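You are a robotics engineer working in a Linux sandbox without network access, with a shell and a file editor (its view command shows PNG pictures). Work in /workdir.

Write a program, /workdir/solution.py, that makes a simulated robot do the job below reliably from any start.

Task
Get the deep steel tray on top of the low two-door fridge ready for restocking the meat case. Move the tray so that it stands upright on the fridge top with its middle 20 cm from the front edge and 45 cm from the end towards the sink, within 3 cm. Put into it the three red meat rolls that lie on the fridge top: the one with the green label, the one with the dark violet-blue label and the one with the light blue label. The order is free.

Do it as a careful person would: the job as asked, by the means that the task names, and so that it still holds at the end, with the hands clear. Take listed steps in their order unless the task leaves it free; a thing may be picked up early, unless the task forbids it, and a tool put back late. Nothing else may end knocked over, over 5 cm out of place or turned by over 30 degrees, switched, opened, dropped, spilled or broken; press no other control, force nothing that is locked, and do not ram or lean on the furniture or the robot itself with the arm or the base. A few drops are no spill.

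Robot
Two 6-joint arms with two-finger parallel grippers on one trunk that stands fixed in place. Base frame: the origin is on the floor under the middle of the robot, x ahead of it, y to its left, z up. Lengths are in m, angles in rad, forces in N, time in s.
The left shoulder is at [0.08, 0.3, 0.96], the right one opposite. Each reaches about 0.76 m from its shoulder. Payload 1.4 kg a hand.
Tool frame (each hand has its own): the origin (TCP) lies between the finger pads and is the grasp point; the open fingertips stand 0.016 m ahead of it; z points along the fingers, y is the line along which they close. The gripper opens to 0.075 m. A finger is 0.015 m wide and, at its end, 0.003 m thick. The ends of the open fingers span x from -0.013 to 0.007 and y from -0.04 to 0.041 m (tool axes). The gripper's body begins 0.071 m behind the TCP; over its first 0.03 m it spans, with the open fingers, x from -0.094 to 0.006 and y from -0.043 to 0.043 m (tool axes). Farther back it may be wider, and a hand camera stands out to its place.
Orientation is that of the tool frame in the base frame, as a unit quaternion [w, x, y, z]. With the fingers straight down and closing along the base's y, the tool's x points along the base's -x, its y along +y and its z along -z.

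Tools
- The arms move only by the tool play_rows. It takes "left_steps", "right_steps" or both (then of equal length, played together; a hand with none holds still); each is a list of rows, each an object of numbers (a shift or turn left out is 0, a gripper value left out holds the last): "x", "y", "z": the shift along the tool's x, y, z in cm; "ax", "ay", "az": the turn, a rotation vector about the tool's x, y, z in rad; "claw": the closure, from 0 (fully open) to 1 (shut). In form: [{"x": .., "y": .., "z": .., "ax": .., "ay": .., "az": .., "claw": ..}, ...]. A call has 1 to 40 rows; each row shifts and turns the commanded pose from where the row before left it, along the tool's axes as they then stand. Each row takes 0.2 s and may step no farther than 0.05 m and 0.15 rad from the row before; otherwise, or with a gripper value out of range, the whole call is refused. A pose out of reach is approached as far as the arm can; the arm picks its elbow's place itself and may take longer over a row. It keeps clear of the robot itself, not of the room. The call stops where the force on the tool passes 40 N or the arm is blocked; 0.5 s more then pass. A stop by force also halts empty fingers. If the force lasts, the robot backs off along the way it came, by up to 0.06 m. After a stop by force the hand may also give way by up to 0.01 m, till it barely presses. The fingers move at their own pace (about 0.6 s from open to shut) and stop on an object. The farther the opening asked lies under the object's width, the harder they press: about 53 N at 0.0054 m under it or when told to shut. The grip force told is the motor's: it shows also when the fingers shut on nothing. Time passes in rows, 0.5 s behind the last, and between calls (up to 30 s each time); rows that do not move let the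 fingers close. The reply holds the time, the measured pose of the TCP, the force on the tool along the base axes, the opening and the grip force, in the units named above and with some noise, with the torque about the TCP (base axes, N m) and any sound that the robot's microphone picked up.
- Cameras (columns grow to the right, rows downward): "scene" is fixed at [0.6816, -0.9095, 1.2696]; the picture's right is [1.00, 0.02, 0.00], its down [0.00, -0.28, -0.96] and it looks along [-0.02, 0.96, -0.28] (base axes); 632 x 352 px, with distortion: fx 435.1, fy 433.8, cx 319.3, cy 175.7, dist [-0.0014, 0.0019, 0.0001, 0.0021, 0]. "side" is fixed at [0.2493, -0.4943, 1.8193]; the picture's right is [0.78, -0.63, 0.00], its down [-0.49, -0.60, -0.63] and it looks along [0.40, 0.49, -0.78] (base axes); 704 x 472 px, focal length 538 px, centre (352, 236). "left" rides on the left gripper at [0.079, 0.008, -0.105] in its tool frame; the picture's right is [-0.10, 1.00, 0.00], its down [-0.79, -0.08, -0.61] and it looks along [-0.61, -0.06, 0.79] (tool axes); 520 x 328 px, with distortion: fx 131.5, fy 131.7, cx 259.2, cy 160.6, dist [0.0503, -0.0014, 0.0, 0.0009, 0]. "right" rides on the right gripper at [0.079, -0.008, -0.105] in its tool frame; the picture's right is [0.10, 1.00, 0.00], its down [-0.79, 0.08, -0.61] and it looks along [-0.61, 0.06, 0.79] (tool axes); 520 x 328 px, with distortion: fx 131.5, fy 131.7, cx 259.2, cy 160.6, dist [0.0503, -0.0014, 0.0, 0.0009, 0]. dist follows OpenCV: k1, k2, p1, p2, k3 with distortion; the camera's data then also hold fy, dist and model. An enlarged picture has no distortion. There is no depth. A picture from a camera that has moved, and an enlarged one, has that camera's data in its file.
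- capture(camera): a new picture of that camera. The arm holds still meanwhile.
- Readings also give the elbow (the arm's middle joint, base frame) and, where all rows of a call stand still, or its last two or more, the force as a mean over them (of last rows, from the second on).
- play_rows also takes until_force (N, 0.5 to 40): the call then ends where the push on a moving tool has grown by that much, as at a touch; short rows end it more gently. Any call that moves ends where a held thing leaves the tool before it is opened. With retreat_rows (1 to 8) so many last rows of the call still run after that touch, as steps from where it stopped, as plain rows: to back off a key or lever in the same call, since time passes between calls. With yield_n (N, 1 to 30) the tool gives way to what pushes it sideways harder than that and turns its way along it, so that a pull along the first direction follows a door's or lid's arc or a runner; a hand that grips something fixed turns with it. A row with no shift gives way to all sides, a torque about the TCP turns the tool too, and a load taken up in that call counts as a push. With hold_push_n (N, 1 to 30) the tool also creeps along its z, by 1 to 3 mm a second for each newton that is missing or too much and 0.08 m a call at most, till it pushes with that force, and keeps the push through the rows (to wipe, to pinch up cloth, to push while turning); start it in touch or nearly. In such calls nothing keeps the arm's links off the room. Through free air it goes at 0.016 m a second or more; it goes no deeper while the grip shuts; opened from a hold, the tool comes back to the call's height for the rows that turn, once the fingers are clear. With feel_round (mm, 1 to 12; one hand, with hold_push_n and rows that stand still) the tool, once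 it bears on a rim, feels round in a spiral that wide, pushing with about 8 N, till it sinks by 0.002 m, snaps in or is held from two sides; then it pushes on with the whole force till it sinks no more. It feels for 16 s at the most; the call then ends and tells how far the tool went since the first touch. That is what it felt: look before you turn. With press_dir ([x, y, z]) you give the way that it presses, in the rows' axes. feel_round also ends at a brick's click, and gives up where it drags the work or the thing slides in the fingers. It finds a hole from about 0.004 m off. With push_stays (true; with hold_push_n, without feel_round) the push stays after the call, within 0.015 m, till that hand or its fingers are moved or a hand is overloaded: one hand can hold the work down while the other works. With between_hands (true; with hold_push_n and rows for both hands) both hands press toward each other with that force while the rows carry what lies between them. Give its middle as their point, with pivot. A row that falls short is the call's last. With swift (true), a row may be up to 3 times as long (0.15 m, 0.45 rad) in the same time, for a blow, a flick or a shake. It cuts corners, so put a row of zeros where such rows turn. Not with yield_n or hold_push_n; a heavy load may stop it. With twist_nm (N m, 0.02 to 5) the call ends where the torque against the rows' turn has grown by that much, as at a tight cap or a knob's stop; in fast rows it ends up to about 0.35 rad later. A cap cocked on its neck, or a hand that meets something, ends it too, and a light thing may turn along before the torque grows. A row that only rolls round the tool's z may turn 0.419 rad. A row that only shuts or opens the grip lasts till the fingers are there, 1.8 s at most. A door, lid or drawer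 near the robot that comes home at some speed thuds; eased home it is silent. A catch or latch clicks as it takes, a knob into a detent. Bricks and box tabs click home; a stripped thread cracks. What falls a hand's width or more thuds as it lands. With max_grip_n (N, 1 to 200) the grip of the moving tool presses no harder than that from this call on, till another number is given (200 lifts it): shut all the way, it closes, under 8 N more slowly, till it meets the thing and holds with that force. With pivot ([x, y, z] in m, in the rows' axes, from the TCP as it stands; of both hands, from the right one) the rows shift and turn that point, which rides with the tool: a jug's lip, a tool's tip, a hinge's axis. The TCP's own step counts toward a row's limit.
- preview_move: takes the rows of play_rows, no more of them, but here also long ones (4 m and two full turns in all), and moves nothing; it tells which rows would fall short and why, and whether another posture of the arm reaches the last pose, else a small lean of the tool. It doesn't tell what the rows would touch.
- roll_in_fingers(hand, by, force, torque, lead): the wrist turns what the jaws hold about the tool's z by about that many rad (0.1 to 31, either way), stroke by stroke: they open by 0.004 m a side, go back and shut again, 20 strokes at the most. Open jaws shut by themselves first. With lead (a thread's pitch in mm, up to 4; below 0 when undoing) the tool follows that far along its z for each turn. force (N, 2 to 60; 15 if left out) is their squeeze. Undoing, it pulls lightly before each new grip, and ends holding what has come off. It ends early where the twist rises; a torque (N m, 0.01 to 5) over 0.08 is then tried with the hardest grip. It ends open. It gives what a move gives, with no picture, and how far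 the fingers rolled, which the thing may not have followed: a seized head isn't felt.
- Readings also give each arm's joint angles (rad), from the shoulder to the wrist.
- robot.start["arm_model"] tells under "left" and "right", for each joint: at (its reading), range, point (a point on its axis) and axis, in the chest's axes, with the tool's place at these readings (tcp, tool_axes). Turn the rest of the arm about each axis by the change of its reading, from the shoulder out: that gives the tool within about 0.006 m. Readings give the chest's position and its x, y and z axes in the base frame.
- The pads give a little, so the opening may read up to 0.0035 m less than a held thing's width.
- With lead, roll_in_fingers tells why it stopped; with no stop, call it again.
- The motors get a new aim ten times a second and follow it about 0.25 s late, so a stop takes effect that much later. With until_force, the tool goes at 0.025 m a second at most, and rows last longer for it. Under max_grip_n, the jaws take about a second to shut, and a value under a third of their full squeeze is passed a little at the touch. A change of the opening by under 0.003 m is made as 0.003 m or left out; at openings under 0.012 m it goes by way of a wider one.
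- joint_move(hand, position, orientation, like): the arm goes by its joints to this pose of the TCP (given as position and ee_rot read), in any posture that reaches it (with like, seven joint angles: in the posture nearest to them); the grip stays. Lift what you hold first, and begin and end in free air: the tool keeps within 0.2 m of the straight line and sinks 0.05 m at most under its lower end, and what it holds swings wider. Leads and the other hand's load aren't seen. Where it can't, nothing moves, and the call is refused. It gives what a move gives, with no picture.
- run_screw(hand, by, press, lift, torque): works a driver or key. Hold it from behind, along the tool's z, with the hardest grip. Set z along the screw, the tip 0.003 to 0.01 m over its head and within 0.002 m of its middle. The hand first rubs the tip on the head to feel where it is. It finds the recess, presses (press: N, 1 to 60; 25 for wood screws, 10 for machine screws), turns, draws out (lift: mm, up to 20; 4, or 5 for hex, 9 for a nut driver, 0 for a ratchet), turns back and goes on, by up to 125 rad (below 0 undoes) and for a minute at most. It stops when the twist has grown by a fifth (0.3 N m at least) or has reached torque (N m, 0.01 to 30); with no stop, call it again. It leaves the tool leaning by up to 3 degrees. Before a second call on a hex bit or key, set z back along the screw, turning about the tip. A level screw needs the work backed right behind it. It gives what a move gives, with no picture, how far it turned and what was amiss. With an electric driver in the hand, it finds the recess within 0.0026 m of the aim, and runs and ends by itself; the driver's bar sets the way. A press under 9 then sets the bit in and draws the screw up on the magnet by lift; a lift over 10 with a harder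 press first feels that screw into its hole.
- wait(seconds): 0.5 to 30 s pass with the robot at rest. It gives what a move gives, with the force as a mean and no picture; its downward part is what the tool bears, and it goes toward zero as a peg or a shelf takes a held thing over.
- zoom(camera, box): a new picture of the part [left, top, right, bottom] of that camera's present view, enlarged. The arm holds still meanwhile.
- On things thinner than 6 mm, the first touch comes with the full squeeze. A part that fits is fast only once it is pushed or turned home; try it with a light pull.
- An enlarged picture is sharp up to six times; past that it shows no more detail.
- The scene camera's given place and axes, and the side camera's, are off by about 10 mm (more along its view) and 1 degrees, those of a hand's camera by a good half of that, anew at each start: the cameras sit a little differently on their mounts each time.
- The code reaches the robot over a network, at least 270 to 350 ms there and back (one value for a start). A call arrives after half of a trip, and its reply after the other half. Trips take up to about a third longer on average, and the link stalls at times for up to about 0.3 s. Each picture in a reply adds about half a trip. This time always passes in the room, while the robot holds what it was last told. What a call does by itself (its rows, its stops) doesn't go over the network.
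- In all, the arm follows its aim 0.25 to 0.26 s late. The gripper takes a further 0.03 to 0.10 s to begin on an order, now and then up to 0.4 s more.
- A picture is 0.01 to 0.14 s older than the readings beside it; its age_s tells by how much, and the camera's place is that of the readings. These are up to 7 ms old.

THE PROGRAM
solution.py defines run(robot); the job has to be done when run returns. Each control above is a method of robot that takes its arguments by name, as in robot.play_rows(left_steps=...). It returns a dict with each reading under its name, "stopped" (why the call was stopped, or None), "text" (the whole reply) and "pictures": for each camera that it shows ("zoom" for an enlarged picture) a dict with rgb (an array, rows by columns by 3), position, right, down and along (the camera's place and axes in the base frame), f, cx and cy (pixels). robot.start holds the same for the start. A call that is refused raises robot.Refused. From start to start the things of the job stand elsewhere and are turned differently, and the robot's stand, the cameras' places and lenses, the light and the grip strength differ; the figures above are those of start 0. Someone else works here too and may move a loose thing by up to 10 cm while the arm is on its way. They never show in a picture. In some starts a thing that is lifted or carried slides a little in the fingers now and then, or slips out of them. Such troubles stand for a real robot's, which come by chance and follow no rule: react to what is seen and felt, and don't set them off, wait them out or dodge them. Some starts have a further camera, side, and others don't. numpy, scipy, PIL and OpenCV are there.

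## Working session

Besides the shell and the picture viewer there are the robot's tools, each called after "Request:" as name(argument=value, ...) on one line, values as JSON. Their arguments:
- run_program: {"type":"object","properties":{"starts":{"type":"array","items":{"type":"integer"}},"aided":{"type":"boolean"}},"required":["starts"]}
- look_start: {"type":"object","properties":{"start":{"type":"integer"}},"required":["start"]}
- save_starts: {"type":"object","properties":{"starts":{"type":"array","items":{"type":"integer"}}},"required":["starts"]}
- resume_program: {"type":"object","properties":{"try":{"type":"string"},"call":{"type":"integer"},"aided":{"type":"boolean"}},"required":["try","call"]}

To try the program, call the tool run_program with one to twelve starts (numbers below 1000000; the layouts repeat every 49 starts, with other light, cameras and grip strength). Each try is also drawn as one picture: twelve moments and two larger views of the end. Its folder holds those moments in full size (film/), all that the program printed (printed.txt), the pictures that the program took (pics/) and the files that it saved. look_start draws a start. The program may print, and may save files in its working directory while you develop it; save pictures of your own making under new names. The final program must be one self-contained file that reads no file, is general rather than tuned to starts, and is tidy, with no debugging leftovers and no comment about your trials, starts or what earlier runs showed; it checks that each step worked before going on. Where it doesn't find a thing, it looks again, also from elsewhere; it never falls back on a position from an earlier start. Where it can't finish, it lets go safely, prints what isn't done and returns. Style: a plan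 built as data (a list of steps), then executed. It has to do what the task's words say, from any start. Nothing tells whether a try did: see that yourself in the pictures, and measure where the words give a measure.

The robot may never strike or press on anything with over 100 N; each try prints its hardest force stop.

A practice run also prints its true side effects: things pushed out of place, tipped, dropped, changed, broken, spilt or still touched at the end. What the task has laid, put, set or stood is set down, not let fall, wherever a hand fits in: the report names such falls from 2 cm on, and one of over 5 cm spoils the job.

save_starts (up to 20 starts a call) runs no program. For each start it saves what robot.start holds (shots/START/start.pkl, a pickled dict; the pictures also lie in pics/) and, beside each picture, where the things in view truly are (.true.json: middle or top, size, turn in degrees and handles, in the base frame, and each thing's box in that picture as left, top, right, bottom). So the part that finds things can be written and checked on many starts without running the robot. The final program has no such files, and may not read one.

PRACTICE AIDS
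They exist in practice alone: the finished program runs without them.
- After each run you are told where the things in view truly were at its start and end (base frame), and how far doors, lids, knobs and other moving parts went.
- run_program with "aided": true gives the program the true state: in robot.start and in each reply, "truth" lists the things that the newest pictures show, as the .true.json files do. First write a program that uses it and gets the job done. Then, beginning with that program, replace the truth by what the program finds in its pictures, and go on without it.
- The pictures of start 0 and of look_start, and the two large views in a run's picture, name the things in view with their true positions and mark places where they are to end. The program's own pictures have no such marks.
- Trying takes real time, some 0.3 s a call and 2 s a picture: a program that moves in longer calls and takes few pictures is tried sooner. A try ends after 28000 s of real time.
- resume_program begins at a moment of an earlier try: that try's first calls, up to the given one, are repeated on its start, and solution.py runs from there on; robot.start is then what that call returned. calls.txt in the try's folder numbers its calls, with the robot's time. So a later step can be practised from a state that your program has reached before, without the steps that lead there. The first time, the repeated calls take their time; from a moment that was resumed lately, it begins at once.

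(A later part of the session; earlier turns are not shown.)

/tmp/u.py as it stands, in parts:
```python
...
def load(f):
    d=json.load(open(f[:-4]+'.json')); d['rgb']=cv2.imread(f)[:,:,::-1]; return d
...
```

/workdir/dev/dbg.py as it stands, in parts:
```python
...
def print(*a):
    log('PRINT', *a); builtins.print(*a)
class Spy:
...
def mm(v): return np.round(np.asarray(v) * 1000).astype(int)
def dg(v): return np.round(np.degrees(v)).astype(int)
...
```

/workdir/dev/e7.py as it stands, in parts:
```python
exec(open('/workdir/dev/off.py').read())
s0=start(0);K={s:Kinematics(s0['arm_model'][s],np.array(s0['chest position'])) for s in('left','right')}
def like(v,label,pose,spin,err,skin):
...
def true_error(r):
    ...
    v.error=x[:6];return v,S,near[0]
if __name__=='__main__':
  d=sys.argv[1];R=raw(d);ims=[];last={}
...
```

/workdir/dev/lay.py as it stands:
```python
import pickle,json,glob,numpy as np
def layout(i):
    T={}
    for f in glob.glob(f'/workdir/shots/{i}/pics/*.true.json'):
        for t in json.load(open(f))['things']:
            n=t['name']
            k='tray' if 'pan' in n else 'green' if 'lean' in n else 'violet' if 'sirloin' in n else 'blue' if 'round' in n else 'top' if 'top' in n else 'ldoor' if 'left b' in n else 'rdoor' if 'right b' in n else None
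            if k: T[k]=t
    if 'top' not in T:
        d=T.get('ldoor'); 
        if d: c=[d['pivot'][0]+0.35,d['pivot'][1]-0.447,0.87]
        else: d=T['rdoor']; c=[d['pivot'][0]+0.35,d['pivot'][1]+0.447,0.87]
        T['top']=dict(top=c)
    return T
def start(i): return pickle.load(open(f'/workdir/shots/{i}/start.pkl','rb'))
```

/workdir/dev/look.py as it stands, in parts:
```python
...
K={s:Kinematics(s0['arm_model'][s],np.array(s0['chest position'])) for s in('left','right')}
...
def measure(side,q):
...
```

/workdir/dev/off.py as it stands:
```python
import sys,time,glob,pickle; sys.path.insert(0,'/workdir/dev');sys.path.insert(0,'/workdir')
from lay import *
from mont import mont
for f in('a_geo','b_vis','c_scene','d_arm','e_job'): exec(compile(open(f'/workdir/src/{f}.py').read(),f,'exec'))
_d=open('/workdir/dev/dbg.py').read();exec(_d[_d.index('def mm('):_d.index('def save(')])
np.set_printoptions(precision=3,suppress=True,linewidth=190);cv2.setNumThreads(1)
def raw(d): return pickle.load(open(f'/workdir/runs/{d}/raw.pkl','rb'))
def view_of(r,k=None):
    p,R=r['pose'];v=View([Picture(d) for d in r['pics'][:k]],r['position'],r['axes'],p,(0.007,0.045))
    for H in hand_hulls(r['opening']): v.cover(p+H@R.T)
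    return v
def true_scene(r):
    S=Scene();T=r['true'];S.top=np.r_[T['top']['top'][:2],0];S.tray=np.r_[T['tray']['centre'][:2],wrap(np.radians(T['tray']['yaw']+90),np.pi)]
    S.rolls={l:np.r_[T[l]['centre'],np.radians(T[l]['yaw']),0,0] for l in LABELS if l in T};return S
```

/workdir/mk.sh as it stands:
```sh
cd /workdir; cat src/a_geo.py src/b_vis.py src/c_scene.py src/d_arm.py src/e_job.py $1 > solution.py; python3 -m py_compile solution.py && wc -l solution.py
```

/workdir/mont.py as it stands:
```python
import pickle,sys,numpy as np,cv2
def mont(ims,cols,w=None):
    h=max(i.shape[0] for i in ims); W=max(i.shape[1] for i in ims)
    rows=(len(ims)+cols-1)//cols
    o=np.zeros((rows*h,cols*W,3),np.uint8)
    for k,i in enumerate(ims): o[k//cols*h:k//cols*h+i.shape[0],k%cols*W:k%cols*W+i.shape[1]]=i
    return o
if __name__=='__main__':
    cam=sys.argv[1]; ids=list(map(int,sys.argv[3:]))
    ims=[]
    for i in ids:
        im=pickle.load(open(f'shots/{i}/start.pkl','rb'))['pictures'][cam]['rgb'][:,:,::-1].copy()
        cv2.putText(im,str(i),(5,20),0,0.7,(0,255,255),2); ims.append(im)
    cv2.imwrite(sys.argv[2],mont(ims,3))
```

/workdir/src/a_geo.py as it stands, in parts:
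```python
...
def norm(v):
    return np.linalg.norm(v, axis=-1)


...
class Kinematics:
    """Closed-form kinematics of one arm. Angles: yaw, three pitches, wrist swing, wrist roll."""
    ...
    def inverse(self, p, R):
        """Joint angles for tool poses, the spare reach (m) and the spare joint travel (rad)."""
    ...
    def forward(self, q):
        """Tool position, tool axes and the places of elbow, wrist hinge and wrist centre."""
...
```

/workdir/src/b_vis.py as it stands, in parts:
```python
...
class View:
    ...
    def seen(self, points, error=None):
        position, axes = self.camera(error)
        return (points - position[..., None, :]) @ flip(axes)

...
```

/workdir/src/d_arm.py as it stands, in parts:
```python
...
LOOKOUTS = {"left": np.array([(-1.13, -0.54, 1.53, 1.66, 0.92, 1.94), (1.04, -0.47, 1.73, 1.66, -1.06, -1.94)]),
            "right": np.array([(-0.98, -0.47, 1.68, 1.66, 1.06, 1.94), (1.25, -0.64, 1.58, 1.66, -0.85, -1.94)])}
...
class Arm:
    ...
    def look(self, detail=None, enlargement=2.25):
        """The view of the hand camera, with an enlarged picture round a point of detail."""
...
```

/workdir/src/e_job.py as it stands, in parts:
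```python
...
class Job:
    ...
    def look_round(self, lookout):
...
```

View /tmp/e7_015_start24.png

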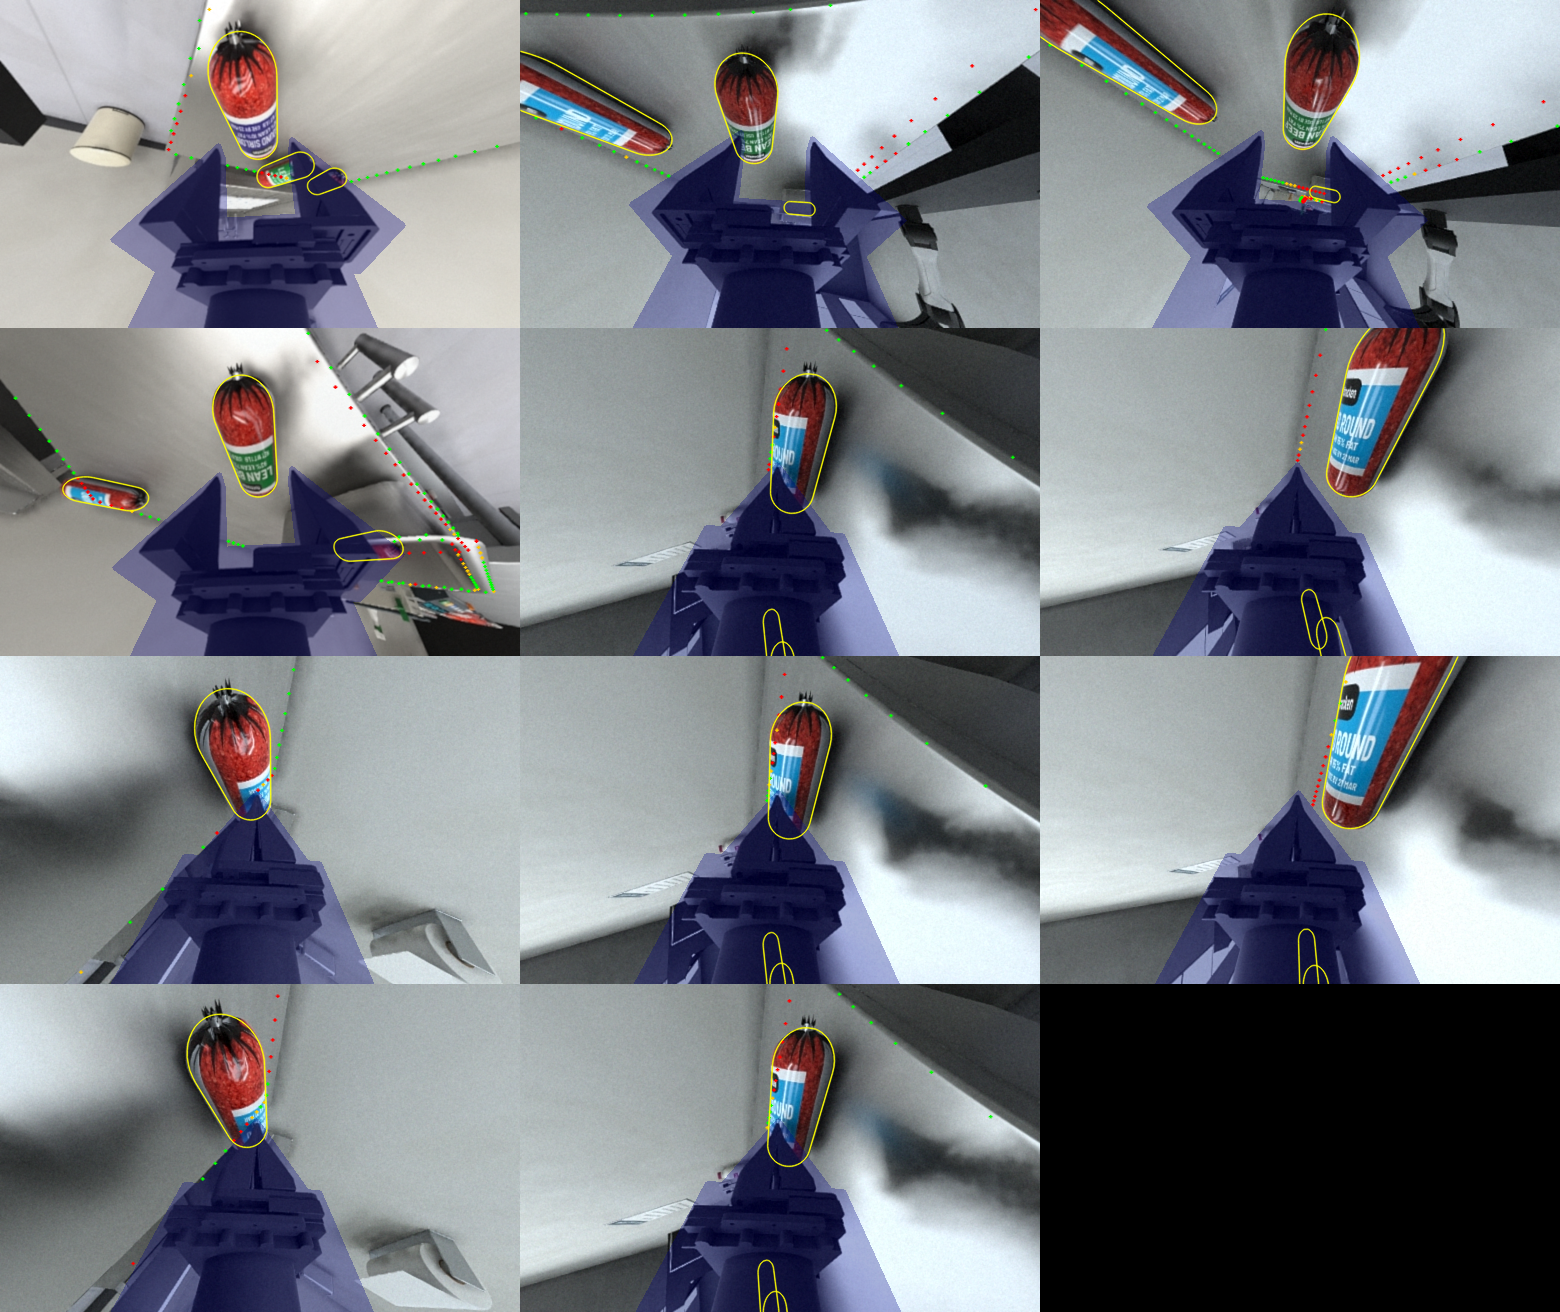

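```bash
cd /workdir && export OMP_NUM_THREADS=1 OPENBLAS_NUM_THREADS=1 && cat > dev/e8.py <<'E'
__name__='x'
exec(open('/workdir/dev/e7.py').read())
def one(d):
    R=raw(d);out=[];seen=[]
    for k,r in enumerate(R):
        if r['load']: continue
        q=K[r['side']].inverse(*r['pose'])[0]
        if any(s==r['side'] and np.abs(q-p).max()<.08 for s,p in seen): continue
        seen.append((r['side'],q))
        try: v,S,l=true_error(r)
        except Exception as e: continue
        out.append(dict(d=d,k=k,side=r['side'],q=q,pose=r['pose'],cam=r['position'],error=v.error,l=l))
    pickle.dump(out,open(f'/tmp/err_{d}.pkl','wb'))
from multiprocessing import Process
ds=sys.argv[1:]
def many(ds):
    for d in ds: one(d)
P=[Process(target=many,args=(ds[k::2],)) for k in(0,1)]
[p.start() for p in P];[p.join() for p in P]
E
time python3 dev/e8.py 015_start24 015_start26 015_start5 015_start33 014_start24 014_start26 014_start5 013_start24 013_start26 013_start5 013_start0 013_start37 013_start33
cat > dev/e9.py <<'E'
exec(open('/workdir/dev/off.py').read())
s0=start(0);K={s:Kinematics(s0['arm_model'][s],np.array(s0['chest position'])) for s in('left','right')}
from collections import defaultdict
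D=defaultdict(list)
for f in sorted(glob.glob('/tmp/err_*.pkl')):
    for e in pickle.load(open(f,'rb')): D[e['d'].split('start')[1],e['side']].append(e)
def jac(side,q):
    p,R,_=K[side].forward(q);P,RR,_=K[side].forward(q+np.eye(6)*1e-5)
    return np.c_[P-p,Rotation.from_matrix(RR@R.T).as_rotvec()].T/1e-5
W=1/np.repeat([.003,.015],3)
for key,es in sorted(D.items()):
    A=np.array([jac(key[1],e['q']) for e in es]);y=np.array([e['error'] for e in es]);w=np.ones(len(es))
    for it in range(8):
        M=(A*W[:,None]*w[:,None,None]).reshape(-1,6);x=np.linalg.solve(M.T@M+np.eye(6)/.1**2,M.T@(y*W*w[:,None]).ravel())
        res=y-A@x;w=1/np.sqrt(1+(norm(res*W)/3)**2)
    print(key,len(es),'offsets',np.degrees(x).round(1),'raw',mm(np.median(norm(y[:,:3]))),dg(np.median(norm(y[:,3:]))),'resid',mm(np.median(norm(res[:,:3]))),np.degrees(np.median(norm(res[:,3:]))).round(1))
    if key[0] in sys.argv[1:]:
        for e,r in zip(es,res): print('     ',e['d'][:3],e['k'],str(e['l'])[:4],dg(e['q']),mm(e['error'][:3]),dg(e['error'][3:]),'res',mm(r[:3]),dg(r[3:]))
E
python3 dev/e9.py 24
```

```text
('0', 'left') 5 offsets [ 1.   1.7 -1.7  2.9 -0.4 -1.1] raw 10 3 resid 5 1.1
('0', 'right') 4 offsets [-0.1 -2.9  3.6 -3.3  0.7  1.4] raw 10 4 resid 7 1.1
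('24', 'left') 13 offsets [ 0.2  0.9 -0.7  1.5  0.4  3.2] raw 7 4 resid 4 0.8
      013 0 None [ -8 -11  40  96  27  54] [ 2  2 -4] [ 2  3 -1] res [ 1 -1 -2] [-1  0  0]
      013 23 viol [-43  46  27  84  -8  -3] [ 4  6 -7] [ 3  0 -2] res [ 3 -1 -1] [1 0 0]
      013 32 viol [-39  48  29  70   1 -67] [-2  7 -7] [ 3  0 -2] res [-1  1  2] [1 0 0]
      013 33 viol [-41  51  24  72   1 -71] [-1  7 -8] [ 3  0 -3] res [0 0 1] [0 0 0]
      013 44 gree [-37  36  42  89 -16 101] [ 2  2 -1] [ 3  0 -3] res [ 1 -1  3] [1 0 0]
      013 53 gree [-35  38  38  91  10 -74] [ 2  7 -3] [ 2  1 -3] res [4 1 2] [0 0 0]
      013 54 gree [-37  38  41  87  10 -79] [ 2  7 -4] [ 2  1 -3] res [4 1 2] [0 0 0]
      014 0 None [-65 -29  88  95  52 111] [ 5 -2 -2] [ 5  0 -1] res [ 3 -1 -2] [ 0 -1  0]
      014 2 None [ 25 -16  32  95 -10  72] [ 3  2 -5] [1 3 0] res [ 2 -2 -2] [-1  0  0]
      014 4 None [  59  -26   98   96  -60 -111] [ 3 -6 -3] [ 0 -1 -1] res [ 4 -6 -1] [-1 -1  0]
      015 0 None [-64 -31  87  95  52 111] [ 4 -2 -2] [ 5  0 -1] res [ 3 -1 -2] [ 0 -1  0]
      015 6 viol [-49  50  22  80   2  -4] [ 2  7 -6] [ 3  0 -3] res [1 0 0] [1 0 0]
      015 16 gree [-41  44  33  90  13 -86] [-4  4 -3] [ 2  1 -3] res [-1 -3  2] [0 0 0]
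('24', 'right') 14 offsets [-0.8  1.8 -1.1  9.7  1.9 -1.1] raw 48 11 resid 6 2.0
      013 1 None [  9 -11  40  97 -27 -54] [-19   6  -9] [21 -5 11] res [-5  7 19] [ 22 -16   9]
      013 40 gree [  9  45  30  78  11 -73] [-29  -9 -23] [ 0 11  2] res [ 3 -2  3] [0 1 1]
      014 1 None [  65  -29   87   95  -52 -110] [-20 -25  37] [-6  6  2] res [-14 -14  54] [3 0 1]
      014 3 None [-27 -15  30  96  12 -72] [ 12   9 -44] [3 9 1] res [17  4 -6] [-1 -1 -1]
      014 5 None [-59 -27  99  95  60 110] [ 7 17 -7] [9 4 1] res [14  7 -6] [0 1 0]
      015 1 None [-56 -27  96  95  60 111] [ 6 16 -8] [9 4 1] res [13  7 -6] [0 1 0]
      015 11 gree [  4  46  30  84  20 -74] [-31  -7 -18] [ 1 11  1] res [ 3 -3  3] [1 1 1]
      015 12 gree [  3  48  25  77  27 -77] [-31  -1 -26] [ 2 11  2] res [1 2 2] [1 1 1]
      015 21 ligh [  5  58  43   1  15 -94] [ -9  -7 -60] [ 1  2 -1] res [-3 -3 -7] [ 2 -8 -2]
      015 22 ligh [  8  59  35   6  15 -91] [  0  -5 -55] [-3 12  1] res [ 2 -1 -2] [-1  2 -1]
      015 25 ligh [ 4 59 43  2 -6 93] [ -8  -3 -54] [-2 12  1] res [-1  2  0] [ 0  1 -1]
      015 29 ligh [  9  61  37  -1  15 -89] [ -7  -9 -53] [1 0 1] res [-5 -5  0] [  4 -10   0]
      015 39 ligh [  9  64  33   3 -11 105] [ -3  -6 -52] [-2 13  0] res [ 0 -1  4] [ 0  2 -1]
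      015 64 ligh [ 10  61  37   2 -12  92] [ -5  -8 -52] [ 2 12  4] res [-2 -3  3] [5 2 3]
('26', 'left') 16 offsets [-1.  -0.2  0.2 -1.2  1.7 -0.7] raw 7 2 resid 5 0.6
('26', 'right') 16 offsets [-0.6  0.4 -0.3  0.7  1.7 -1.3] raw 5 2 resid 3 0.8
('33', 'left') 9 offsets [ 2.1  1.3 -1.7  4.  -2.2 -0.7] raw 18 5 resid 5 1.2
('33', 'right') 4 offsets [-0.1  0.9 -0.4  1.  -0.7  1.2] raw 8 2 resid 4 0.7
('37', 'left') 4 offsets [-0.6 -1.4  2.5 -2.1  0.8 -0.2] raw 4 2 resid 4 1.3
('37', 'right') 3 offsets [ 1.1 -0.4  0.9  0.3 -2.4 -0.9] raw 5 3 resid 3 0.4
('5', 'left') 9 offsets [ 0.2  1.3 -1.2  0.9 -0.5  3.8] raw 7 4 resid 2 0.4
('5', 'right') 10 offsets [ 0.1 -1.3  1.3 -1.5 -0.5 -1.7] raw 8 3 resid 8 1.2
real	0m44.951s
user	1m18.448s
sys	0m1.096s
```

```bash
cd /workdir && export OMP_NUM_THREADS=1 OPENBLAS_NUM_THREADS=1 && cat > /tmp/a.py <<'E'
__name__='x'
exec(open('/workdir/dev/look.py').read())
for side in('left','right'):
    k=K[side];m_=1 if side=='left' else -1
    for sh in(.3,.55):
      for rb in((.7,1.96),(-.7,.7),(-1.96,-.7)):
        b=list(zip(k.low+.1,k.high-.1));b[0]=(-.9,.9);b[1]=(sh,1.2);b[2]=(.3,2.6);b[5]=tuple(sorted(m_*np.array(rb)))
        def f(q):
            r=measure(side,q.T)
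            return ((1-r['edges'])**2).sum(1)+10*np.maximum(.17-m_*r['p'][:,1],0)+10*np.maximum(m_*r['p'][:,1]-.5,0)+10*np.maximum(1.17-r['p'][:,2],0)+10*np.maximum(1.15-r['cam'][:,2],0)-r['sr']/2-r['st']/2
        r=differential_evolution(f,b,popsize=20,maxiter=90,vectorized=True,updating='deferred',polish=False,rng=0,strategy='randtobest1bin')
        m=measure(side,r.x[None]);print(side,round(r.fun,2),r.x.round(2),{a:np.round(v[0],2).tolist() for a,v in m.items() if a not in('j',)},flush=True)
E
python3 /tmp/a.py
```

```text
left -0.26 [ 0.54  0.3   0.3   1.67 -0.37  1.33] {'roll': 0.92, 'tray': 0.93, 'edges': [0.69, 0.82, 0.87, 0.69], 'sr': 0.43, 'st': 0.56, 'p': [0.43, 0.5, 1.25], 'cam': [0.32, 0.56, 1.29], 'z': [0.79, 0.05, -0.6]}
left 0.09 [ 0.13  0.3   0.52  1.67 -0.25  0.7 ] {'roll': 0.97, 'tray': 0.79, 'edges': [0.48, 0.83, 0.98, 0.47], 'sr': 0.43, 'st': 0.56, 'p': [0.46, 0.34, 1.17], 'cam': [0.35, 0.41, 1.21], 'z': [0.61, -0.17, -0.78]}
left -0.4 [ 0.7   0.32  0.83  1.67 -0.99 -1.96] {'roll': 0.96, 'tray': 0.88, 'edges': [0.69, 0.97, 0.95, 0.67], 'sr': 0.53, 'st': 0.7, 'p': [0.46, 0.43, 1.19], 'cam': [0.42, 0.45, 1.32], 'z': [0.67, -0.53, -0.52]}
left -0.31 [-0.57  0.55  0.43  1.65  0.73  1.92] {'roll': 0.53, 'tray': 0.76, 'edges': [0.44, 0.94, 0.66, 0.91], 'sr': 0.71, 'st': 0.79, 'p': [0.53, 0.17, 1.18], 'cam': [0.49, 0.17, 1.31], 'z': [0.66, 0.37, -0.65]}
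left 0.63 [ 0.81  0.55  0.31 -1.09 -1.43 -0.12] {'roll': 0.98, 'tray': 0.72, 'edges': [0.62, 0.64, 0.98, 0.0], 'sr': 0.57, 'st': 0.72, 'p': [0.44, 0.46, 1.45], 'cam': [0.42, 0.59, 1.45], 'z': [0.7, -0.7, 0.13]}
left -0.35 [ 0.62  0.55  0.59  1.67 -1.01 -1.95] {'roll': 0.96, 'tray': 0.86, 'edges': [0.71, 0.98, 0.96, 0.6], 'sr': 0.51, 'st': 0.69, 'p': [0.52, 0.43, 1.17], 'cam': [0.47, 0.46, 1.29], 'z': [0.63, -0.59, -0.51]}
right -0.49 [-0.49  0.3   0.3   1.53  0.71 -1.47] {'roll': 0.93, 'tray': 0.95, 'edges': [0.86, 0.99, 0.85, 0.97], 'sr': 0.66, 'st': 0.4, 'p': [0.48, -0.44, 1.29], 'cam': [0.4, -0.54, 1.31], 'z': [0.87, 0.27, -0.41]}
right -0.4 [-0.85  0.65  0.31 -1.16  1.43  0.1 ] {'roll': 0.9, 'tray': 0.89, 'edges': [0.73, 0.95, 0.69, 0.89], 'sr': 0.7, 'st': 0.47, 'p': [0.45, -0.5, 1.42], 'cam': [0.43, -0.63, 1.42], 'z': [0.73, 0.67, 0.13]}
right -0.53 [-0.81  0.37  0.66  1.66  1.16  1.89] {'roll': 0.91, 'tray': 0.89, 'edges': [0.86, 1.0, 0.8, 0.92], 'sr': 0.72, 'st': 0.47, 'p': [0.45, -0.47, 1.25], 'cam': [0.38, -0.49, 1.36], 'z': [0.78, 0.51, -0.36]}
right -0.37 [-0.71  0.55  0.31  0.91  1.42 -1.68] {'roll': 0.94, 'tray': 0.84, 'edges': [0.74, 0.93, 0.76, 0.85], 'sr': 0.64, 'st': 0.4, 'p': [0.53, -0.5, 1.33], 'cam': [0.51, -0.63, 1.33], 'z': [0.76, 0.65, -0.03]}
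right -0.4 [-0.86  0.62  0.34 -1.18  1.43  0.11] {'roll': 0.9, 'tray': 0.89, 'edges': [0.73, 0.95, 0.69, 0.88], 'sr': 0.7, 'st': 0.47, 'p': [0.45, -0.5, 1.42], 'cam': [0.43, -0.63, 1.42], 'z': [0.73, 0.67, 0.14]}
right -0.52 [-0.76  0.56  0.45  1.67  1.16  1.94] {'roll': 0.92, 'tray': 0.88, 'edges': [0.88, 1.0, 0.79, 0.92], 'sr': 0.72, 'st': 0.45, 'p': [0.49, -0.48, 1.23], 'cam': [0.42, -0.5, 1.34], 'z': [0.76, 0.54, -0.36]}
```

```bash
cd /workdir && cat dev/dbg.py > dev/collect.py; cat >> dev/collect.py <<'E'

def run(robot):
    robot = Spy(robot); job = Job(robot)
    L = np.array([(0.45, -0.27, 0.55, 1.66, -0.19, 1.25), (0.68, 0.55, 0.53, 1.66, -1.05, -1.94)])
    LOOKOUTS['left'] = np.vstack([LOOKOUTS['left'], L]); LOOKOUTS['right'] = np.vstack([LOOKOUTS['right'], L * [-1, 1, 1, 1, -1, -1]])
    for k in (2, 1, 3, 0): job.look_round(k)
    pickle.dump(RAW, open('raw.pkl', 'wb'))
E
sh mk.sh dev/collect.py
```

```text
1288 solution.py
```

Request:
run_program(starts=[24,26,5,33,0,37], aided=true)

```text
start 24: the program ran to its end; ended at 81 s after 35 calls; force stops 0; side effects: none; picture: runs/016_start24/film.png
truly, at the start (base frame, m): steel pan middle [0.527, 0.27, 0.92], turned -90.0 degrees; bench fridge top top [0.698, 0.13, 0.87], turned -90.0 degrees; one-pound lean beef roll middle [0.599, -0.224, 0.901], turned -101.0 degrees; one-pound ground sirloin roll middle [0.425, -0.113, 0.901], turned 135.0 degrees; one-pound ground round roll middle [0.819, -0.228, 0.901], turned 114.0 degrees; left bench fridge door middle [0.37, 0.353, 0.546], turned to 0.0 degrees (shut 0.0, open 105.0); right bench fridge door middle [0.37, -0.093, 0.546], turned to 0.0 degrees (shut 0.0, open 105.0)
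truly, at the end (base frame, m): steel pan middle [0.527, 0.27, 0.92], turned -90.0 degrees; bench fridge top top [0.698, 0.13, 0.87], turned -90.0 degrees; one-pound lean beef roll middle [0.599, -0.224, 0.901], turned -101.0 degrees; one-pound ground sirloin roll middle [0.425, -0.113, 0.901], turned 135.0 degrees; one-pound ground round roll middle [0.819, -0.228, 0.901], turned 114.0 degrees
truly, parts that move: left bench fridge door turns from 0 (shut) to 105 (open) degrees: 0 at the start, 0 to 0 on the way, 0 at the end; right bench fridge door turns from 0 (shut) to 105 (open) degrees: 0 at the start, 0 to 0 on the way, 0 at the end

start 26: the program ran to its end; ended at 83 s after 35 calls; force stops 0; side effects: none; picture: runs/016_start26/film.png
truly, at the start (base frame, m): steel pan middle [0.671, 0.212, 0.92], turned -90.0 degrees; bench fridge top top [0.748, 0.18, 0.87], turned -90.0 degrees; one-pound lean beef roll middle [0.508, -0.136, 0.901], turned 95.0 degrees; one-pound ground sirloin roll middle [0.435, 0.057, 0.901], turned 76.0 degrees; one-pound ground round roll middle [0.813, -0.105, 0.901], turned -107.0 degrees; left bench fridge door middle [0.42, 0.403, 0.546], turned to 0.0 degrees (shut 0.0, open 105.0); right bench fridge door middle [0.42, -0.043, 0.546], turned to 0.0 degrees (shut 0.0, open 105.0)
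truly, at the end (base frame, m): steel pan middle [0.671, 0.212, 0.92], turned -90.0 degrees; bench fridge top top [0.748, 0.18, 0.87], turned -90.0 degrees; one-pound lean beef roll middle [0.508, -0.136, 0.901], turned 95.0 degrees; one-pound ground sirloin roll middle [0.435, 0.057, 0.901], turned 76.0 degrees; one-pound ground round roll middle [0.813, -0.105, 0.901], turned -107.0 degrees
truly, parts that move: left bench fridge door turns from 0 (shut) to 105 (open) degrees: 0 at the start, 0 to 0 on the way, 0 at the end; right bench fridge door turns from 0 (shut) to 105 (open) degrees: 0 at the start, 0 to 0 on the way, 0 at the end

start 5: the program ran to its end; ended at 82 s after 35 calls; force stops 0; side effects: none; picture: runs/016_start5/film.png
truly, at the start (base frame, m): steel pan middle [0.594, 0.349, 0.92], turned -90.0 degrees; bench fridge top top [0.698, 0.13, 0.87], turned -90.0 degrees; one-pound lean beef roll middle [0.604, -0.205, 0.901], turned -105.0 degrees; one-pound ground sirloin roll middle [0.431, -0.196, 0.901], turned -167.0 degrees; one-pound ground round roll middle [0.836, -0.222, 0.901], turned 9.0 degrees; left bench fridge door middle [0.37, 0.353, 0.546], turned to 0.0 degrees (shut 0.0, open 105.0); right bench fridge door middle [0.37, -0.093, 0.546], turned to 0.0 degrees (shut 0.0, open 105.0)
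truly, at the end (base frame, m): steel pan middle [0.594, 0.349, 0.92], turned -90.0 degrees; bench fridge top top [0.698, 0.13, 0.87], turned -90.0 degrees; one-pound lean beef roll middle [0.604, -0.205, 0.901], turned -105.0 degrees; one-pound ground sirloin roll middle [0.431, -0.196, 0.901], turned -167.0 degrees; one-pound ground round roll middle [0.836, -0.222, 0.901], turned 9.0 degrees
truly, parts that move: left bench fridge door turns from 0 (shut) to 105 (open) degrees: 0 at the start, 0 to 0 on the way, 0 at the end; right bench fridge door turns from 0 (shut) to 105 (open) degrees: 0 at the start, 0 to 0 on the way, 0 at the end

start 33: the program ran to its end; ended at 82 s after 35 calls; force stops 0; side effects: none; picture: runs/016_start33/film.png
truly, at the start (base frame, m): steel pan middle [0.618, 0.292, 0.92], turned -90.0 degrees; bench fridge top top [0.698, 0.13, 0.87], turned -90.0 degrees; one-pound lean beef roll middle [0.476, -0.253, 0.901], turned -168.0 degrees; one-pound ground sirloin roll middle [0.477, -0.057, 0.901], turned -89.0 degrees; one-pound ground round roll middle [0.644, -0.163, 0.901], turned 120.0 degrees; left bench fridge door middle [0.37, 0.353, 0.546], turned to 0.0 degrees (shut 0.0, open 105.0); right bench fridge door middle [0.37, -0.093, 0.546], turned to 0.0 degrees (shut 0.0, open 105.0)
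truly, at the end (base frame, m): steel pan middle [0.618, 0.292, 0.92], turned -90.0 degrees; bench fridge top top [0.698, 0.13, 0.87], turned -90.0 degrees; one-pound lean beef roll middle [0.476, -0.253, 0.901], turned -168.0 degrees; one-pound ground sirloin roll middle [0.477, -0.057, 0.901], turned -89.0 degrees; one-pound ground round roll middle [0.644, -0.163, 0.901], turned 120.0 degrees
truly, parts that move: left bench fridge door turns from 0 (shut) to 105 (open) degrees: 0 at the start, 0 to 0 on the way, 0 at the end; right bench fridge door turns from 0 (shut) to 105 (open) degrees: 0 at the start, 0 to 0 on the way, 0 at the end

start 0: the program ran to its end; ended at 81 s after 35 calls; force stops 0; side effects: none; picture: runs/016_start0/film.png
truly, at the start (base frame, m): steel pan middle [0.627, 0.284, 0.92], turned -90.0 degrees; bench fridge top top [0.698, 0.13, 0.87], turned -90.0 degrees; one-pound lean beef roll middle [0.56, -0.253, 0.901], turned -55.0 degrees; one-pound ground sirloin roll middle [0.404, -0.126, 0.901], turned 99.0 degrees; one-pound ground round roll middle [0.753, -0.152, 0.901], turned -13.0 degrees; left bench fridge door middle [0.37, 0.353, 0.546], turned to 0.0 degrees (shut 0.0, open 105.0); right bench fridge door middle [0.37, -0.093, 0.546], turned to 0.0 degrees (shut 0.0, open 105.0)
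truly, at the end (base frame, m): steel pan middle [0.627, 0.284, 0.92], turned -90.0 degrees; bench fridge top top [0.698, 0.13, 0.87], turned -90.0 degrees; one-pound lean beef roll middle [0.56, -0.253, 0.901], turned -55.0 degrees; one-pound ground sirloin roll middle [0.404, -0.126, 0.901], turned 99.0 degrees; one-pound ground round roll middle [0.753, -0.152, 0.901], turned -13.0 degrees
truly, parts that move: left bench fridge door turns from 0 (shut) to 105 (open) degrees: 0 at the start, 0 to 0 on the way, 0 at the end; right bench fridge door turns from 0 (shut) to 105 (open) degrees: 0 at the start, 0 to 0 on the way, 0 at the end

start 37: the program ran to its end; ended at 77 s after 33 calls; force stops 0; side effects: none; picture: runs/016_start37/film.png
truly, at the start (base frame, m): steel pan middle [0.477, 0.209, 0.92], turned -90.0 degrees; bench fridge top top [0.648, -0.02, 0.87], turned -90.0 degrees; one-pound lean beef roll middle [0.595, -0.397, 0.901], turned 161.0 degrees; one-pound ground sirloin roll middle [0.339, -0.184, 0.901], turned -104.0 degrees; one-pound ground round roll middle [0.8, -0.36, 0.901], turned 16.0 degrees; log card middle [0.5, 0.61, 0.88], turned -86.0 degrees
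truly, at the end (base frame, m): steel pan middle [0.477, 0.209, 0.92], turned -90.0 degrees; bench fridge top top [0.648, -0.02, 0.87], turned -90.0 degrees; one-pound lean beef roll middle [0.595, -0.397, 0.901], turned 161.0 degrees; one-pound ground sirloin roll middle [0.339, -0.184, 0.901], turned -104.0 degrees; one-pound ground round roll middle [0.8, -0.36, 0.901], turned 16.0 degrees
truly, parts that move: lid release turns from 0 (shut) to 14 (open) degrees: -0 at the start, -0 to -0 on the way, -0 at the end; printer lid turns from 0 (shut) to 105 (open) degrees: 0.1 at the start, 0.1 to 0.1 on the way, 0.1 at the end
```

```bash
cd /workdir && export OMP_NUM_THREADS=1 OPENBLAS_NUM_THREADS=1 && cat runs/016_start37/log.txt | cut -c1-250; cut -c1-150 runs/016_start37/calls.txt | tail -22; python3 dev/e8.py 016_start24 016_start26 016_start5 016_start33 016_start0 016_start37; python3 dev/e9.py 24 5 33 | grep -v "  01[34] "
```

```text
    8   grip left 0.0 40.7
   17   grip right 0.0 43.5
12 17.5 s zoom
13 26.5 s play_rows
14 30.0 s play_rows
15 30.4 s capture
16 30.9 s zoom
17 36.1 s play_rows
18 36.5 s capture
19 37.1 s zoom
20 40.3 s play_rows
21 40.7 s capture
22 41.2 s zoom
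23 50.2 s play_rows
24 56.1 s play_rows
25 56.5 s capture
26 57.0 s zoom
27 66.1 s play_rows
28 72.0 s play_rows
29 72.3 s capture
30 72.8 s zoom
31 76.1 s play_rows
32 76.5 s capture
33 77.0 s zoom
('0', 'left') 9 offsets [ 0.5  1.5 -1.3  2.8 -0.3 -1.8] raw 9 4 resid 6 0.9
('0', 'right') 8 offsets [-0.7 -1.5  0.6 -2.   1.   1. ] raw 11 4 resid 9 1.0
('24', 'left') 17 offsets [ 0.2  0.8 -0.4  1.4  0.4  3. ] raw 7 4 resid 4 0.8
      015 0 None [-64 -31  87  95  52 111] [ 4 -2 -2] [ 5  0 -1] res [ 3 -1 -1] [ 0 -1  0]
      015 6 viol [-49  50  22  80   2  -4] [ 2  7 -6] [ 3  0 -3] res [1 0 0] [1 0 0]
      015 16 gree [-41  44  33  90  13 -86] [-4  4 -3] [ 2  1 -3] res [-1 -3  3] [ 0  0 -1]
      016 0 None [ 26 -15  30  96 -11  72] [ 2  2 -7] [1 2 0] res [ 1 -2 -3] [-1  0  0]
      016 2 None [  59  -27   98   95  -60 -111] [ 3 -6 -3] [ 0 -1 -1] res [ 5 -5 -1] [-1 -1  0]
      016 4 None [  39   30   32   94  -60 -111] [-1 -3 -6] [ 0 -1 -1] res [ 1 -4  1] [-1 -1  1]
      016 6 None [-65 -30  87  95  52 111] [ 5 -2 -2] [ 5  0 -1] res [ 4 -1 -2] [ 0 -1  0]
('24', 'right') 18 offsets [-0.7  1.4 -0.2  9.   2.  -1. ] raw 43 10 resid 9 1.5
      015 1 None [-56 -27  96  95  60 111] [ 6 16 -8] [9 4 1] res [13  6 -3] [0 1 0]
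      015 11 gree [  4  46  30  84  20 -74] [-31  -7 -18] [ 1 11  1] res [ 3 -4  4] [1 1 1]
      015 12 gree [  3  48  25  77  27 -77] [-31  -1 -26] [ 2 11  2] res [1 1 3] [1 1 1]
      015 21 ligh [  5  58  43   1  15 -94] [ -9  -7 -60] [ 1  2 -1] res [-2 -4 -6] [ 2 -8 -2]
      015 22 ligh [  8  59  35   6  15 -91] [  0  -5 -55] [-3 12  1] res [ 3 -2 -1] [-1  2 -1]
      015 25 ligh [ 4 59 43  2 -6 93] [ -8  -3 -54] [-2 12  1] res [0 1 1] [ 0  1 -1]
      015 29 ligh [  9  61  37  -1  15 -89] [ -7  -9 -53] [1 0 1] res [-4 -5  1] [  4 -10   0]
      015 39 ligh [  9  64  33   3 -11 105] [ -3  -6 -52] [-2 13  0] res [ 1 -2  4] [ 0  2 -1]
      015 64 ligh [ 10  61  37   2 -12  92] [ -5  -8 -52] [ 2 12  4] res [-1 -4  3] [5 2 3]
      016 1 None [-26 -15  31  96  11 -71] [ 17  14 -44] [3 9 2] res [22  9 -5] [-1  0  1]
      016 3 None [  71  -37   91   95  -48 -110] [  1 -19 -26] [-10   6   2] res [ 6 -8 -5] [0 1 1]
      016 5 None [-39  32  29  95  59 110] [  6  10 -13] [7 7 1] res [18  5  2] [0 0 0]
      016 7 None [-56 -27  96  95  60 111] [ 3 15 -9] [9 4 1] res [10  5 -3] [0 1 0]
('26', 'left') 20 offsets [-0.8 -0.1 -0.1 -1.1  1.5 -0.6] raw 7 2 resid 5 0.7
('26', 'right') 20 offsets [-0.5  0.4 -0.3  0.7  1.7 -1.2] raw 5 2 resid 3 0.7
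('33', 'left') 13 offsets [ 1.9  1.1 -1.1  3.5 -2.1 -1. ] raw 17 5 resid 7 1.6
      015 0 None [-65 -31  87  96  53 111] [ 11  12 -10] [1 3 1] res [10  5 -3] [-1  0 -1]
      015 6 viol [-46  46  29  80   4  47] [ 1 15 -8] [1 5 1] res [ 1 -1  2] [ 1  1 -1]
      015 11 gree [-54  60  15  66 -10 107] [  3  19 -14] [3 1 2] res [-5  3  2] [ 1 -3  1]
      015 12 gree [-57  57  24  53  -5 109] [  9  21 -17] [1 4 2] res [-1  5  0] [-1  0  1]
      015 21 ligh [-39  40  37  92  14 -80] [ 1 13 -6] [0 4 2] res [ 3 -1  0] [ 0  0 -1]
      016 0 None [ 25 -15  31  96 -10  71] [  9   3 -14] [-5  3 -1] res [11  2 -1] [-2  0 -1]
      016 2 None [  59  -27   99   95  -60 -111] [11  0  2] [-7  1  1] res [14 -5 -3] [-2  0 -1]
      016 4 None [  39   30   32   93  -60 -112] [ 2  6 -3] [-6  2  2] res [ 9 -5 -2] [-2  0  0]
      016 6 None [-65 -30  87  96  52 110] [ 10  11 -10] [1 3 1] res [ 9  4 -3] [-1  0 -1]
('33', 'right') 8 offsets [ 0.2  0.9 -0.5  1.4 -0.9  1.7] raw 8 2 resid 4 0.5
      015 1 None [-56 -27  96  95  60 111] [ 6  0 -5] [ 3  3 -1] res [ 5  3 -1] [0 0 0]
      015 17 ligh [ 17  48  31  72 -21  77] [ 3 -5 -8] [-1  1 -1] res [ 6 -4  0] [-1  0  1]
      016 1 None [-26 -15  31  95  11 -71] [  1  -1 -11] [ 3  1 -1] res [ 0  2 -4] [1 0 0]
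      016 3 None [  71  -37   90   95  -48 -112] [ 5 -6 -1] [-1  0 -1] res [ 4 -4  0] [0 0 0]
      016 5 None [-39  32  29  96  60 111] [ 6  0 -7] [ 2  3 -1] res [3 1 2] [0 0 0]
      016 7 None [-56 -27  96  95  60 112] [ 5  0 -5] [ 3  3 -1] res [ 4  3 -1] [0 0 0]
('37', 'left') 8 offsets [ 0.4 -0.4 -0.  -0.5 -0.8  0.4] raw 8 2 resid 8 1.1
('37', 'right') 7 offsets [ 1.2  0.1  0.3  0.7 -2.8 -0.4] raw 6 3 resid 2 0.5
('5', 'left') 13 offsets [ 0.3  1.2 -1.2  1.  -0.8  3.8] raw 7 4 resid 3 0.6
      015 0 None [-65 -31  88  96  53 110] [ 3 -7 -1] [ 4  1 -2] res [ 1 -1 -1] [0 0 0]
      015 6 viol [-49  50  29  65   1 -68] [  0   3 -10] [ 3 -1 -3] res [ 0  0 -3] [1 0 0]
      015 15 gree [-38  40  37  91  13 -84] [-2  1 -5] [ 2  1 -3] res [ 0 -1  0] [0 0 0]
      016 0 None [ 25 -15  31  96 -10  71] [4 0 3] [ 2  1 -2] res [ 0 -2  3] [-1  0  0]
      016 2 None [  60  -27   99   96  -60 -110] [ 1 -5  5] [ 1 -2 -1] res [ 1 -5  1] [-1 -1  0]
      016 4 None [  39   30   32   94  -60 -111] [-4  0  1] [ 1 -2 -1] res [-4 -1  3] [-1 -1  1]
      016 6 None [-65 -30  87  96  52 110] [ 3 -7 -1] [ 4  1 -2] res [ 1 -2 -1] [0 0 0]
('5', 'right') 14 offsets [-0.1 -1.1  0.9 -1.5 -0.1 -1.9] raw 8 4 resid 7 1.2
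      015 1 None [-56 -27  96  95  60 111] [-6 -1  4] [-3 -3  1] res [-5 -4  4] [ 0 -2  0]
      015 11 gree [  3  47  30  79  29 -69] [-1 -2  3] [-1 -4  1] res [-6  0 -5] [ 0 -1  0]
      015 20 ligh [ 13  57  37  20 -21 -35] [-10  -1   9] [-2 -1  0] res [-11   1  -4] [ 0  0 -1]
      015 23 ligh [ 8 50 37 40 -5 -9] [-6 -1  8] [-1 -1  0] res [-8  1 -3] [ 0  1 -1]
      016 1 None [-26 -15  31  95  11 -72] [-6 -1  8] [-3 -2  0] res [-3 -1  1] [ 0 -1  0]
      016 3 None [  71  -37   90   95  -48 -111] [-6  8  5] [ 1 -2  1] res [-6  8  3] [ 1 -1  0]
      016 5 None [-39  32  30  96  60 110] [-6 -1  2] [-2 -4  1] res [-4 -2 -3] [ 0 -1  0]
      016 7 None [-56 -26  96  95  60 111] [-7 -2  3] [-3 -3  1] res [-5 -4  3] [ 0 -1  0]
```

```bash
cd /workdir && export OMP_NUM_THREADS=1 OPENBLAS_NUM_THREADS=1 && cat > dev/e10.py <<'E'
exec(open('/workdir/dev/off.py').read())
s0=start(0);K={s:Kinematics(s0['arm_model'][s],np.array(s0['chest position'])) for s in('left','right')}
from collections import defaultdict
D=defaultdict(list)
for f in sorted(glob.glob('/tmp/err_*.pkl')):
    for e in pickle.load(open(f,'rb')):
        if e['l'] is None and e['d'][:3]!='016': continue
        D[e['d'].split('start')[1],e['side']].append(e)
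def skew(v): return np.cross(np.eye(3),v)
def blocks(side,e):
    q=e['q'];k=K[side];p,R,j=k.forward(q);P,RR,JJ=k.forward(q+np.eye(6)*1e-5)
    J=np.c_[P-p,Rotation.from_matrix(RR@R.T).as_rotvec()].T/1e-5
    pts=np.vstack([j,p-.09*R[:,2]]);PT=np.concatenate([JJ,(P-.09*RR[:,:,2])[:,None]],1)
    tau=-((PT-pts)[...,2]/1e-5)@np.array([1.2,.9,.4,.7])*9.8
    Z=np.zeros((3,3));I=np.eye(3);cam=e['cam']
    return dict(joint=(J,np.radians([1.5,2,2,4,2,3])),baserot=(np.vstack([-skew(p-k.base),I])[:,:2],[.02]*2),baseshift=(np.vstack([I,Z]),[.005]*3),
        mshift=(np.vstack([R,Z]),[.004]*3),mrot=(np.vstack([-skew(p-cam)@R,R]),[.01]*3),flex=((J*tau)[:,1:5],[.002,.004,.01,.01]),gain=(J*(q-[0,.14,2.06,.93,0,0]),[.02]*6))
W=1/np.repeat([.003,.012],3)
def fit(es,side,names,use=None):
    B=[blocks(side,e) for e in es];A=np.array([np.hstack([b[n][0] for n in names]) for b in B]);sg=np.concatenate([B[0][n][1] for n in names])
    y=np.array([e['error'] for e in es]);w=np.ones(len(es));use=np.ones(len(es)) if use is None else np.array(use)*1.
    for it in range(8):
        M=(A*W[:,None]*(w*use)[:,None,None]).reshape(-1,6 if 0 else A.shape[2]);x=np.linalg.solve(M.T@M+np.diag(sg**-2),M.T@(y*W*(w*use)[:,None]).ravel())
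        res=y-A@x;w=1/np.sqrt(1+(norm(res*W)/4)**2)
    return x,res
if __name__=='__main__':
  for names in(['joint'],['joint','baserot'],['joint','baseshift'],['joint','mshift','mrot'],['joint','flex'],['joint','gain'],['joint','baserot','mshift','mrot'],['joint','flex','mshift','mrot'],['joint','baserot','flex','mshift','mrot']):
    a=[];b=[]
    for key,es in sorted(D.items()):
        x,res=fit(es,key[1],names);a.append(np.sqrt(np.mean(np.minimum(norm(res[:,:3]),.025)**2)))
        look=np.array([e['l'] is None for e in es]);x,res=fit(es,key[1],names,look);b.append(np.median(norm(res[~look,:3])))
    print(names,'\n   fit',mm(a),mm(np.mean(a)*10)/10,'\n   predict',mm(b),mm(np.mean(b)*10)/10)
  print('raw hover',mm([np.median([norm(e['error'][:3]) for e in es if e['l']]) for k,es in sorted(D.items())]),sorted(D))
  for key in[('24','right'),('33','left'),('0','right'),('5','right')]:
    x,res=fit(D[key],key[1],['joint','baserot','mshift','mrot']);print(key,np.degrees(x[:8]).round(1),mm(x[8:11]),np.degrees(x[11:]).round(1))
E
python3 dev/e10.py
```

```text
['joint'] 
   fit [ 7 10  4 11  6  5  8  5  8  3  4  8] 6.6 
   predict [10 15  6 21 11  4 17  7 11  4  4 12] 10.2
['joint', 'baserot'] 
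   fit [ 7  9  4 10  5  5  8  4  5  3  3  7] 5.8 
   predict [10 16  6 20 10  4 13  7 10  5  3 14] 9.7
['joint', 'baseshift'] 
   fit [4 3 3 8 4 4 4 2 3 3 3 3] 3.6 
   predict [ 4  6  3 13  7  5  6  3  6  5  4  7] 5.8
['joint', 'mshift', 'mrot'] 
   fit [ 5  5  4 10  5  5  8  3  7  3  3  5] 5.2 
   predict [ 9 11  7 19 13  5 16  8 11  4  5 12] 10.0
['joint', 'flex'] 
   fit [ 7  9  4 10  5  5  8  5  8  2  3  8] 6.1 
   predict [10 13  5 21  9  4 15  7  9  5  5 11] 9.6
['joint', 'gain'] 
   fit [5 6 4 8 4 5 6 4 5 2 3 5] 4.8 
   predict [ 4  9  5  9  6  4 10  5  7  5  6  9] 6.6
['joint', 'baserot', 'mshift', 'mrot'] 
   fit [ 5  5  4 10  4  5  7  3  5  3  3  5] 4.8 
   predict [ 9 15  8 19 14  6 12  8 13  5  4 14] 10.5
['joint', 'flex', 'mshift', 'mrot'] 
   fit [ 5  5  3 10  4  4  7  2  6  2  3  5] 4.8 
   predict [ 9  9  6 19 12  5 17  8 10  6  5 11] 9.8
['joint', 'baserot', 'flex', 'mshift', 'mrot'] 
   fit [5 5 3 8 4 4 6 2 4 2 3 5] 4.4 
   predict [ 9 13  9 18 12  5 11  9 11  7  4 13] 10.0
raw hover [10  7  9 53  7  8 18  7  4  7  6 10] [('0', 'left'), ('0', 'right'), ('24', 'left'), ('24', 'right'), ('26', 'left'), ('26', 'right'), ('33', 'left'), ('33', 'right'), ('37', 'left'), ('37', 'right'), ('5', 'left'), ('5', 'right')]
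('24', 'right') [-0.8  0.1 -0.4  9.8  2.1 -1.5  0.4  1.2] [1 0 3] [ 0.2 -0.1 -0.1]
('33', 'left') [ 1.7  1.2 -1.9  4.5 -1.7 -0.9 -0.8  0.2] [0 0 5] [ 0.3  0.4 -0. ]
('0', 'right') [-0.4 -0.8  1.8 -3.7  1.   0.6  0.2 -0.2] [ 3 -3 -8] [-0.  -0.1  0.1]
('5', 'right') [ 0.2 -1.   2.7 -3.4 -0.1 -1.6 -0.1 -0.5] [ 2  0 -8] [ 0.4  0.6 -0.1]
```

```bash
cd /workdir && export OMP_NUM_THREADS=1 OPENBLAS_NUM_THREADS=1 && cat > /tmp/a.py <<'E'
__name__='x'
exec(open('/workdir/dev/e10.py').read())
old=blocks
Q0=np.array([0,.14,2.06,.93,0,0]);SH=.02
def blocks(side,e):
    b=old(side,e);b['baseshift']=(b['baseshift'][0],[SH]*3)
    J0=old(side,dict(q=Q0,cam=np.zeros(3)))['joint'][0].copy();J0[3:]=0
    b['zeroed']=(b['joint'][0]-J0,b['joint'][1]);return b
for key,es in sorted(D.items()):
    x,res=fit(es,key[1],['joint','baseshift']);J0=old(key[1],dict(q=Q0,cam=np.zeros(3)))['joint'][0]
    print(key,np.degrees(x[:6]).round(1),'shift',mm(x[6:]),'-J0',mm(-J0[:3]@x[:6]),mm(np.sqrt(np.mean(norm(res[:,:3])**2))))
SH=.004
for names in(['zeroed'],['zeroed','baseshift'],['zeroed','mshift','mrot'],['zeroed','flex']):
    a=[];b=[]
    for key,es in sorted(D.items()):
        x,res=fit(es,key[1],names);a.append(np.sqrt(np.mean(np.minimum(norm(res[:,:3]),.025)**2)))
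        look=np.array([e['l'] is None for e in es]);x,res=fit(es,key[1],names,look);b.append(np.median(norm(res[~look,:3])))
    print(names,'\n   fit',mm(a),mm(np.mean(a)*10)/10,'\n   predict',mm(b),mm(np.mean(b)*10)/10)
E
python3 /tmp/a.py
```

```text
('0', 'left') [ 0.2  0.6 -0.3  3.2 -0.1 -1.8] shift [8 0 2] -J0 [13  1 -1] 4
('0', 'right') [-0.4  0.3 -1.  -2.5  1.   1. ] shift [-12  -1  -2] -J0 [-17  -2   0] 3
('24', 'left') [ 0.1  0.3 -0.2  1.9  0.4  3.1] shift [ 5 -2 -1] -J0 [ 8 -4 -1] 3
('24', 'right') [-0.4 -0.3  3.4  7.9  2.  -1.1] shift [10 -4  7] -J0 [56 -4  3] 8
('26', 'left') [-0.2  0.6 -0.1 -1.9  1.2 -0.2] shift [-8 -2  1] -J0 [-7 -3  3] 4
('26', 'right') [-0.5  0.2  0.   0.9  1.5 -1.3] shift [3 0 0] -J0 [ 4 -1  0] 4
('33', 'left') [ 0.7  0.1  0.7  3.3 -1.8 -2.1] shift [12  5  3] -J0 [19  4  0] 4
('33', 'right') [ 0.2  0.4 -0.8  2.3 -0.8  1.6] shift [ 6 -2 -3] -J0 [ 5  0 -2] 2
('37', 'left') [ 0.5  0.6 -0.7 -1.  -0.8  0.6] shift [-9  1  0] -J0 [-8  0  1] 3
('37', 'right') [ 1.  -0.1  0.4  0.8 -2.7 -0.5] shift [1 1 0] -J0 [6 4 0] 3
('5', 'left') [ 0.6  0.8 -0.1  0.6 -0.7  3.9] shift [ 0 -3  3] -J0 [ 3 -3  2] 3
('5', 'right') [-0.2 -0.2  0.8 -2.8 -0.3 -2. ] shift [-11   2   2] -J0 [-7  3  3] 3
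['zeroed'] 
   fit [ 4  4  3 18  4  5  5  2  3  4  3  4] 4.9 
   predict [ 5  4  4 26  5  5  7  4  5  5  3  5] 6.5
['zeroed', 'baseshift'] 
   fit [ 4  3  3 12  4  4  4  2  3  3  3  3] 3.9 
   predict [ 5  3  3 21  6  5  6  3  5  5  4  5] 6.0
['zeroed', 'mshift', 'mrot'] 
   fit [ 3  3  3 15  3  4  4  2  3  4  3  4] 4.3 
   predict [ 5  3  4 26  6  5  6  4  5  6  4  5] 6.6
['zeroed', 'flex'] 
   fit [ 4  4  3 11  3  4  4  2  3  4  3  3] 4.0 
   predict [ 5  4  4 19  5  6  6  4  5  7  4  5] 6.0
```

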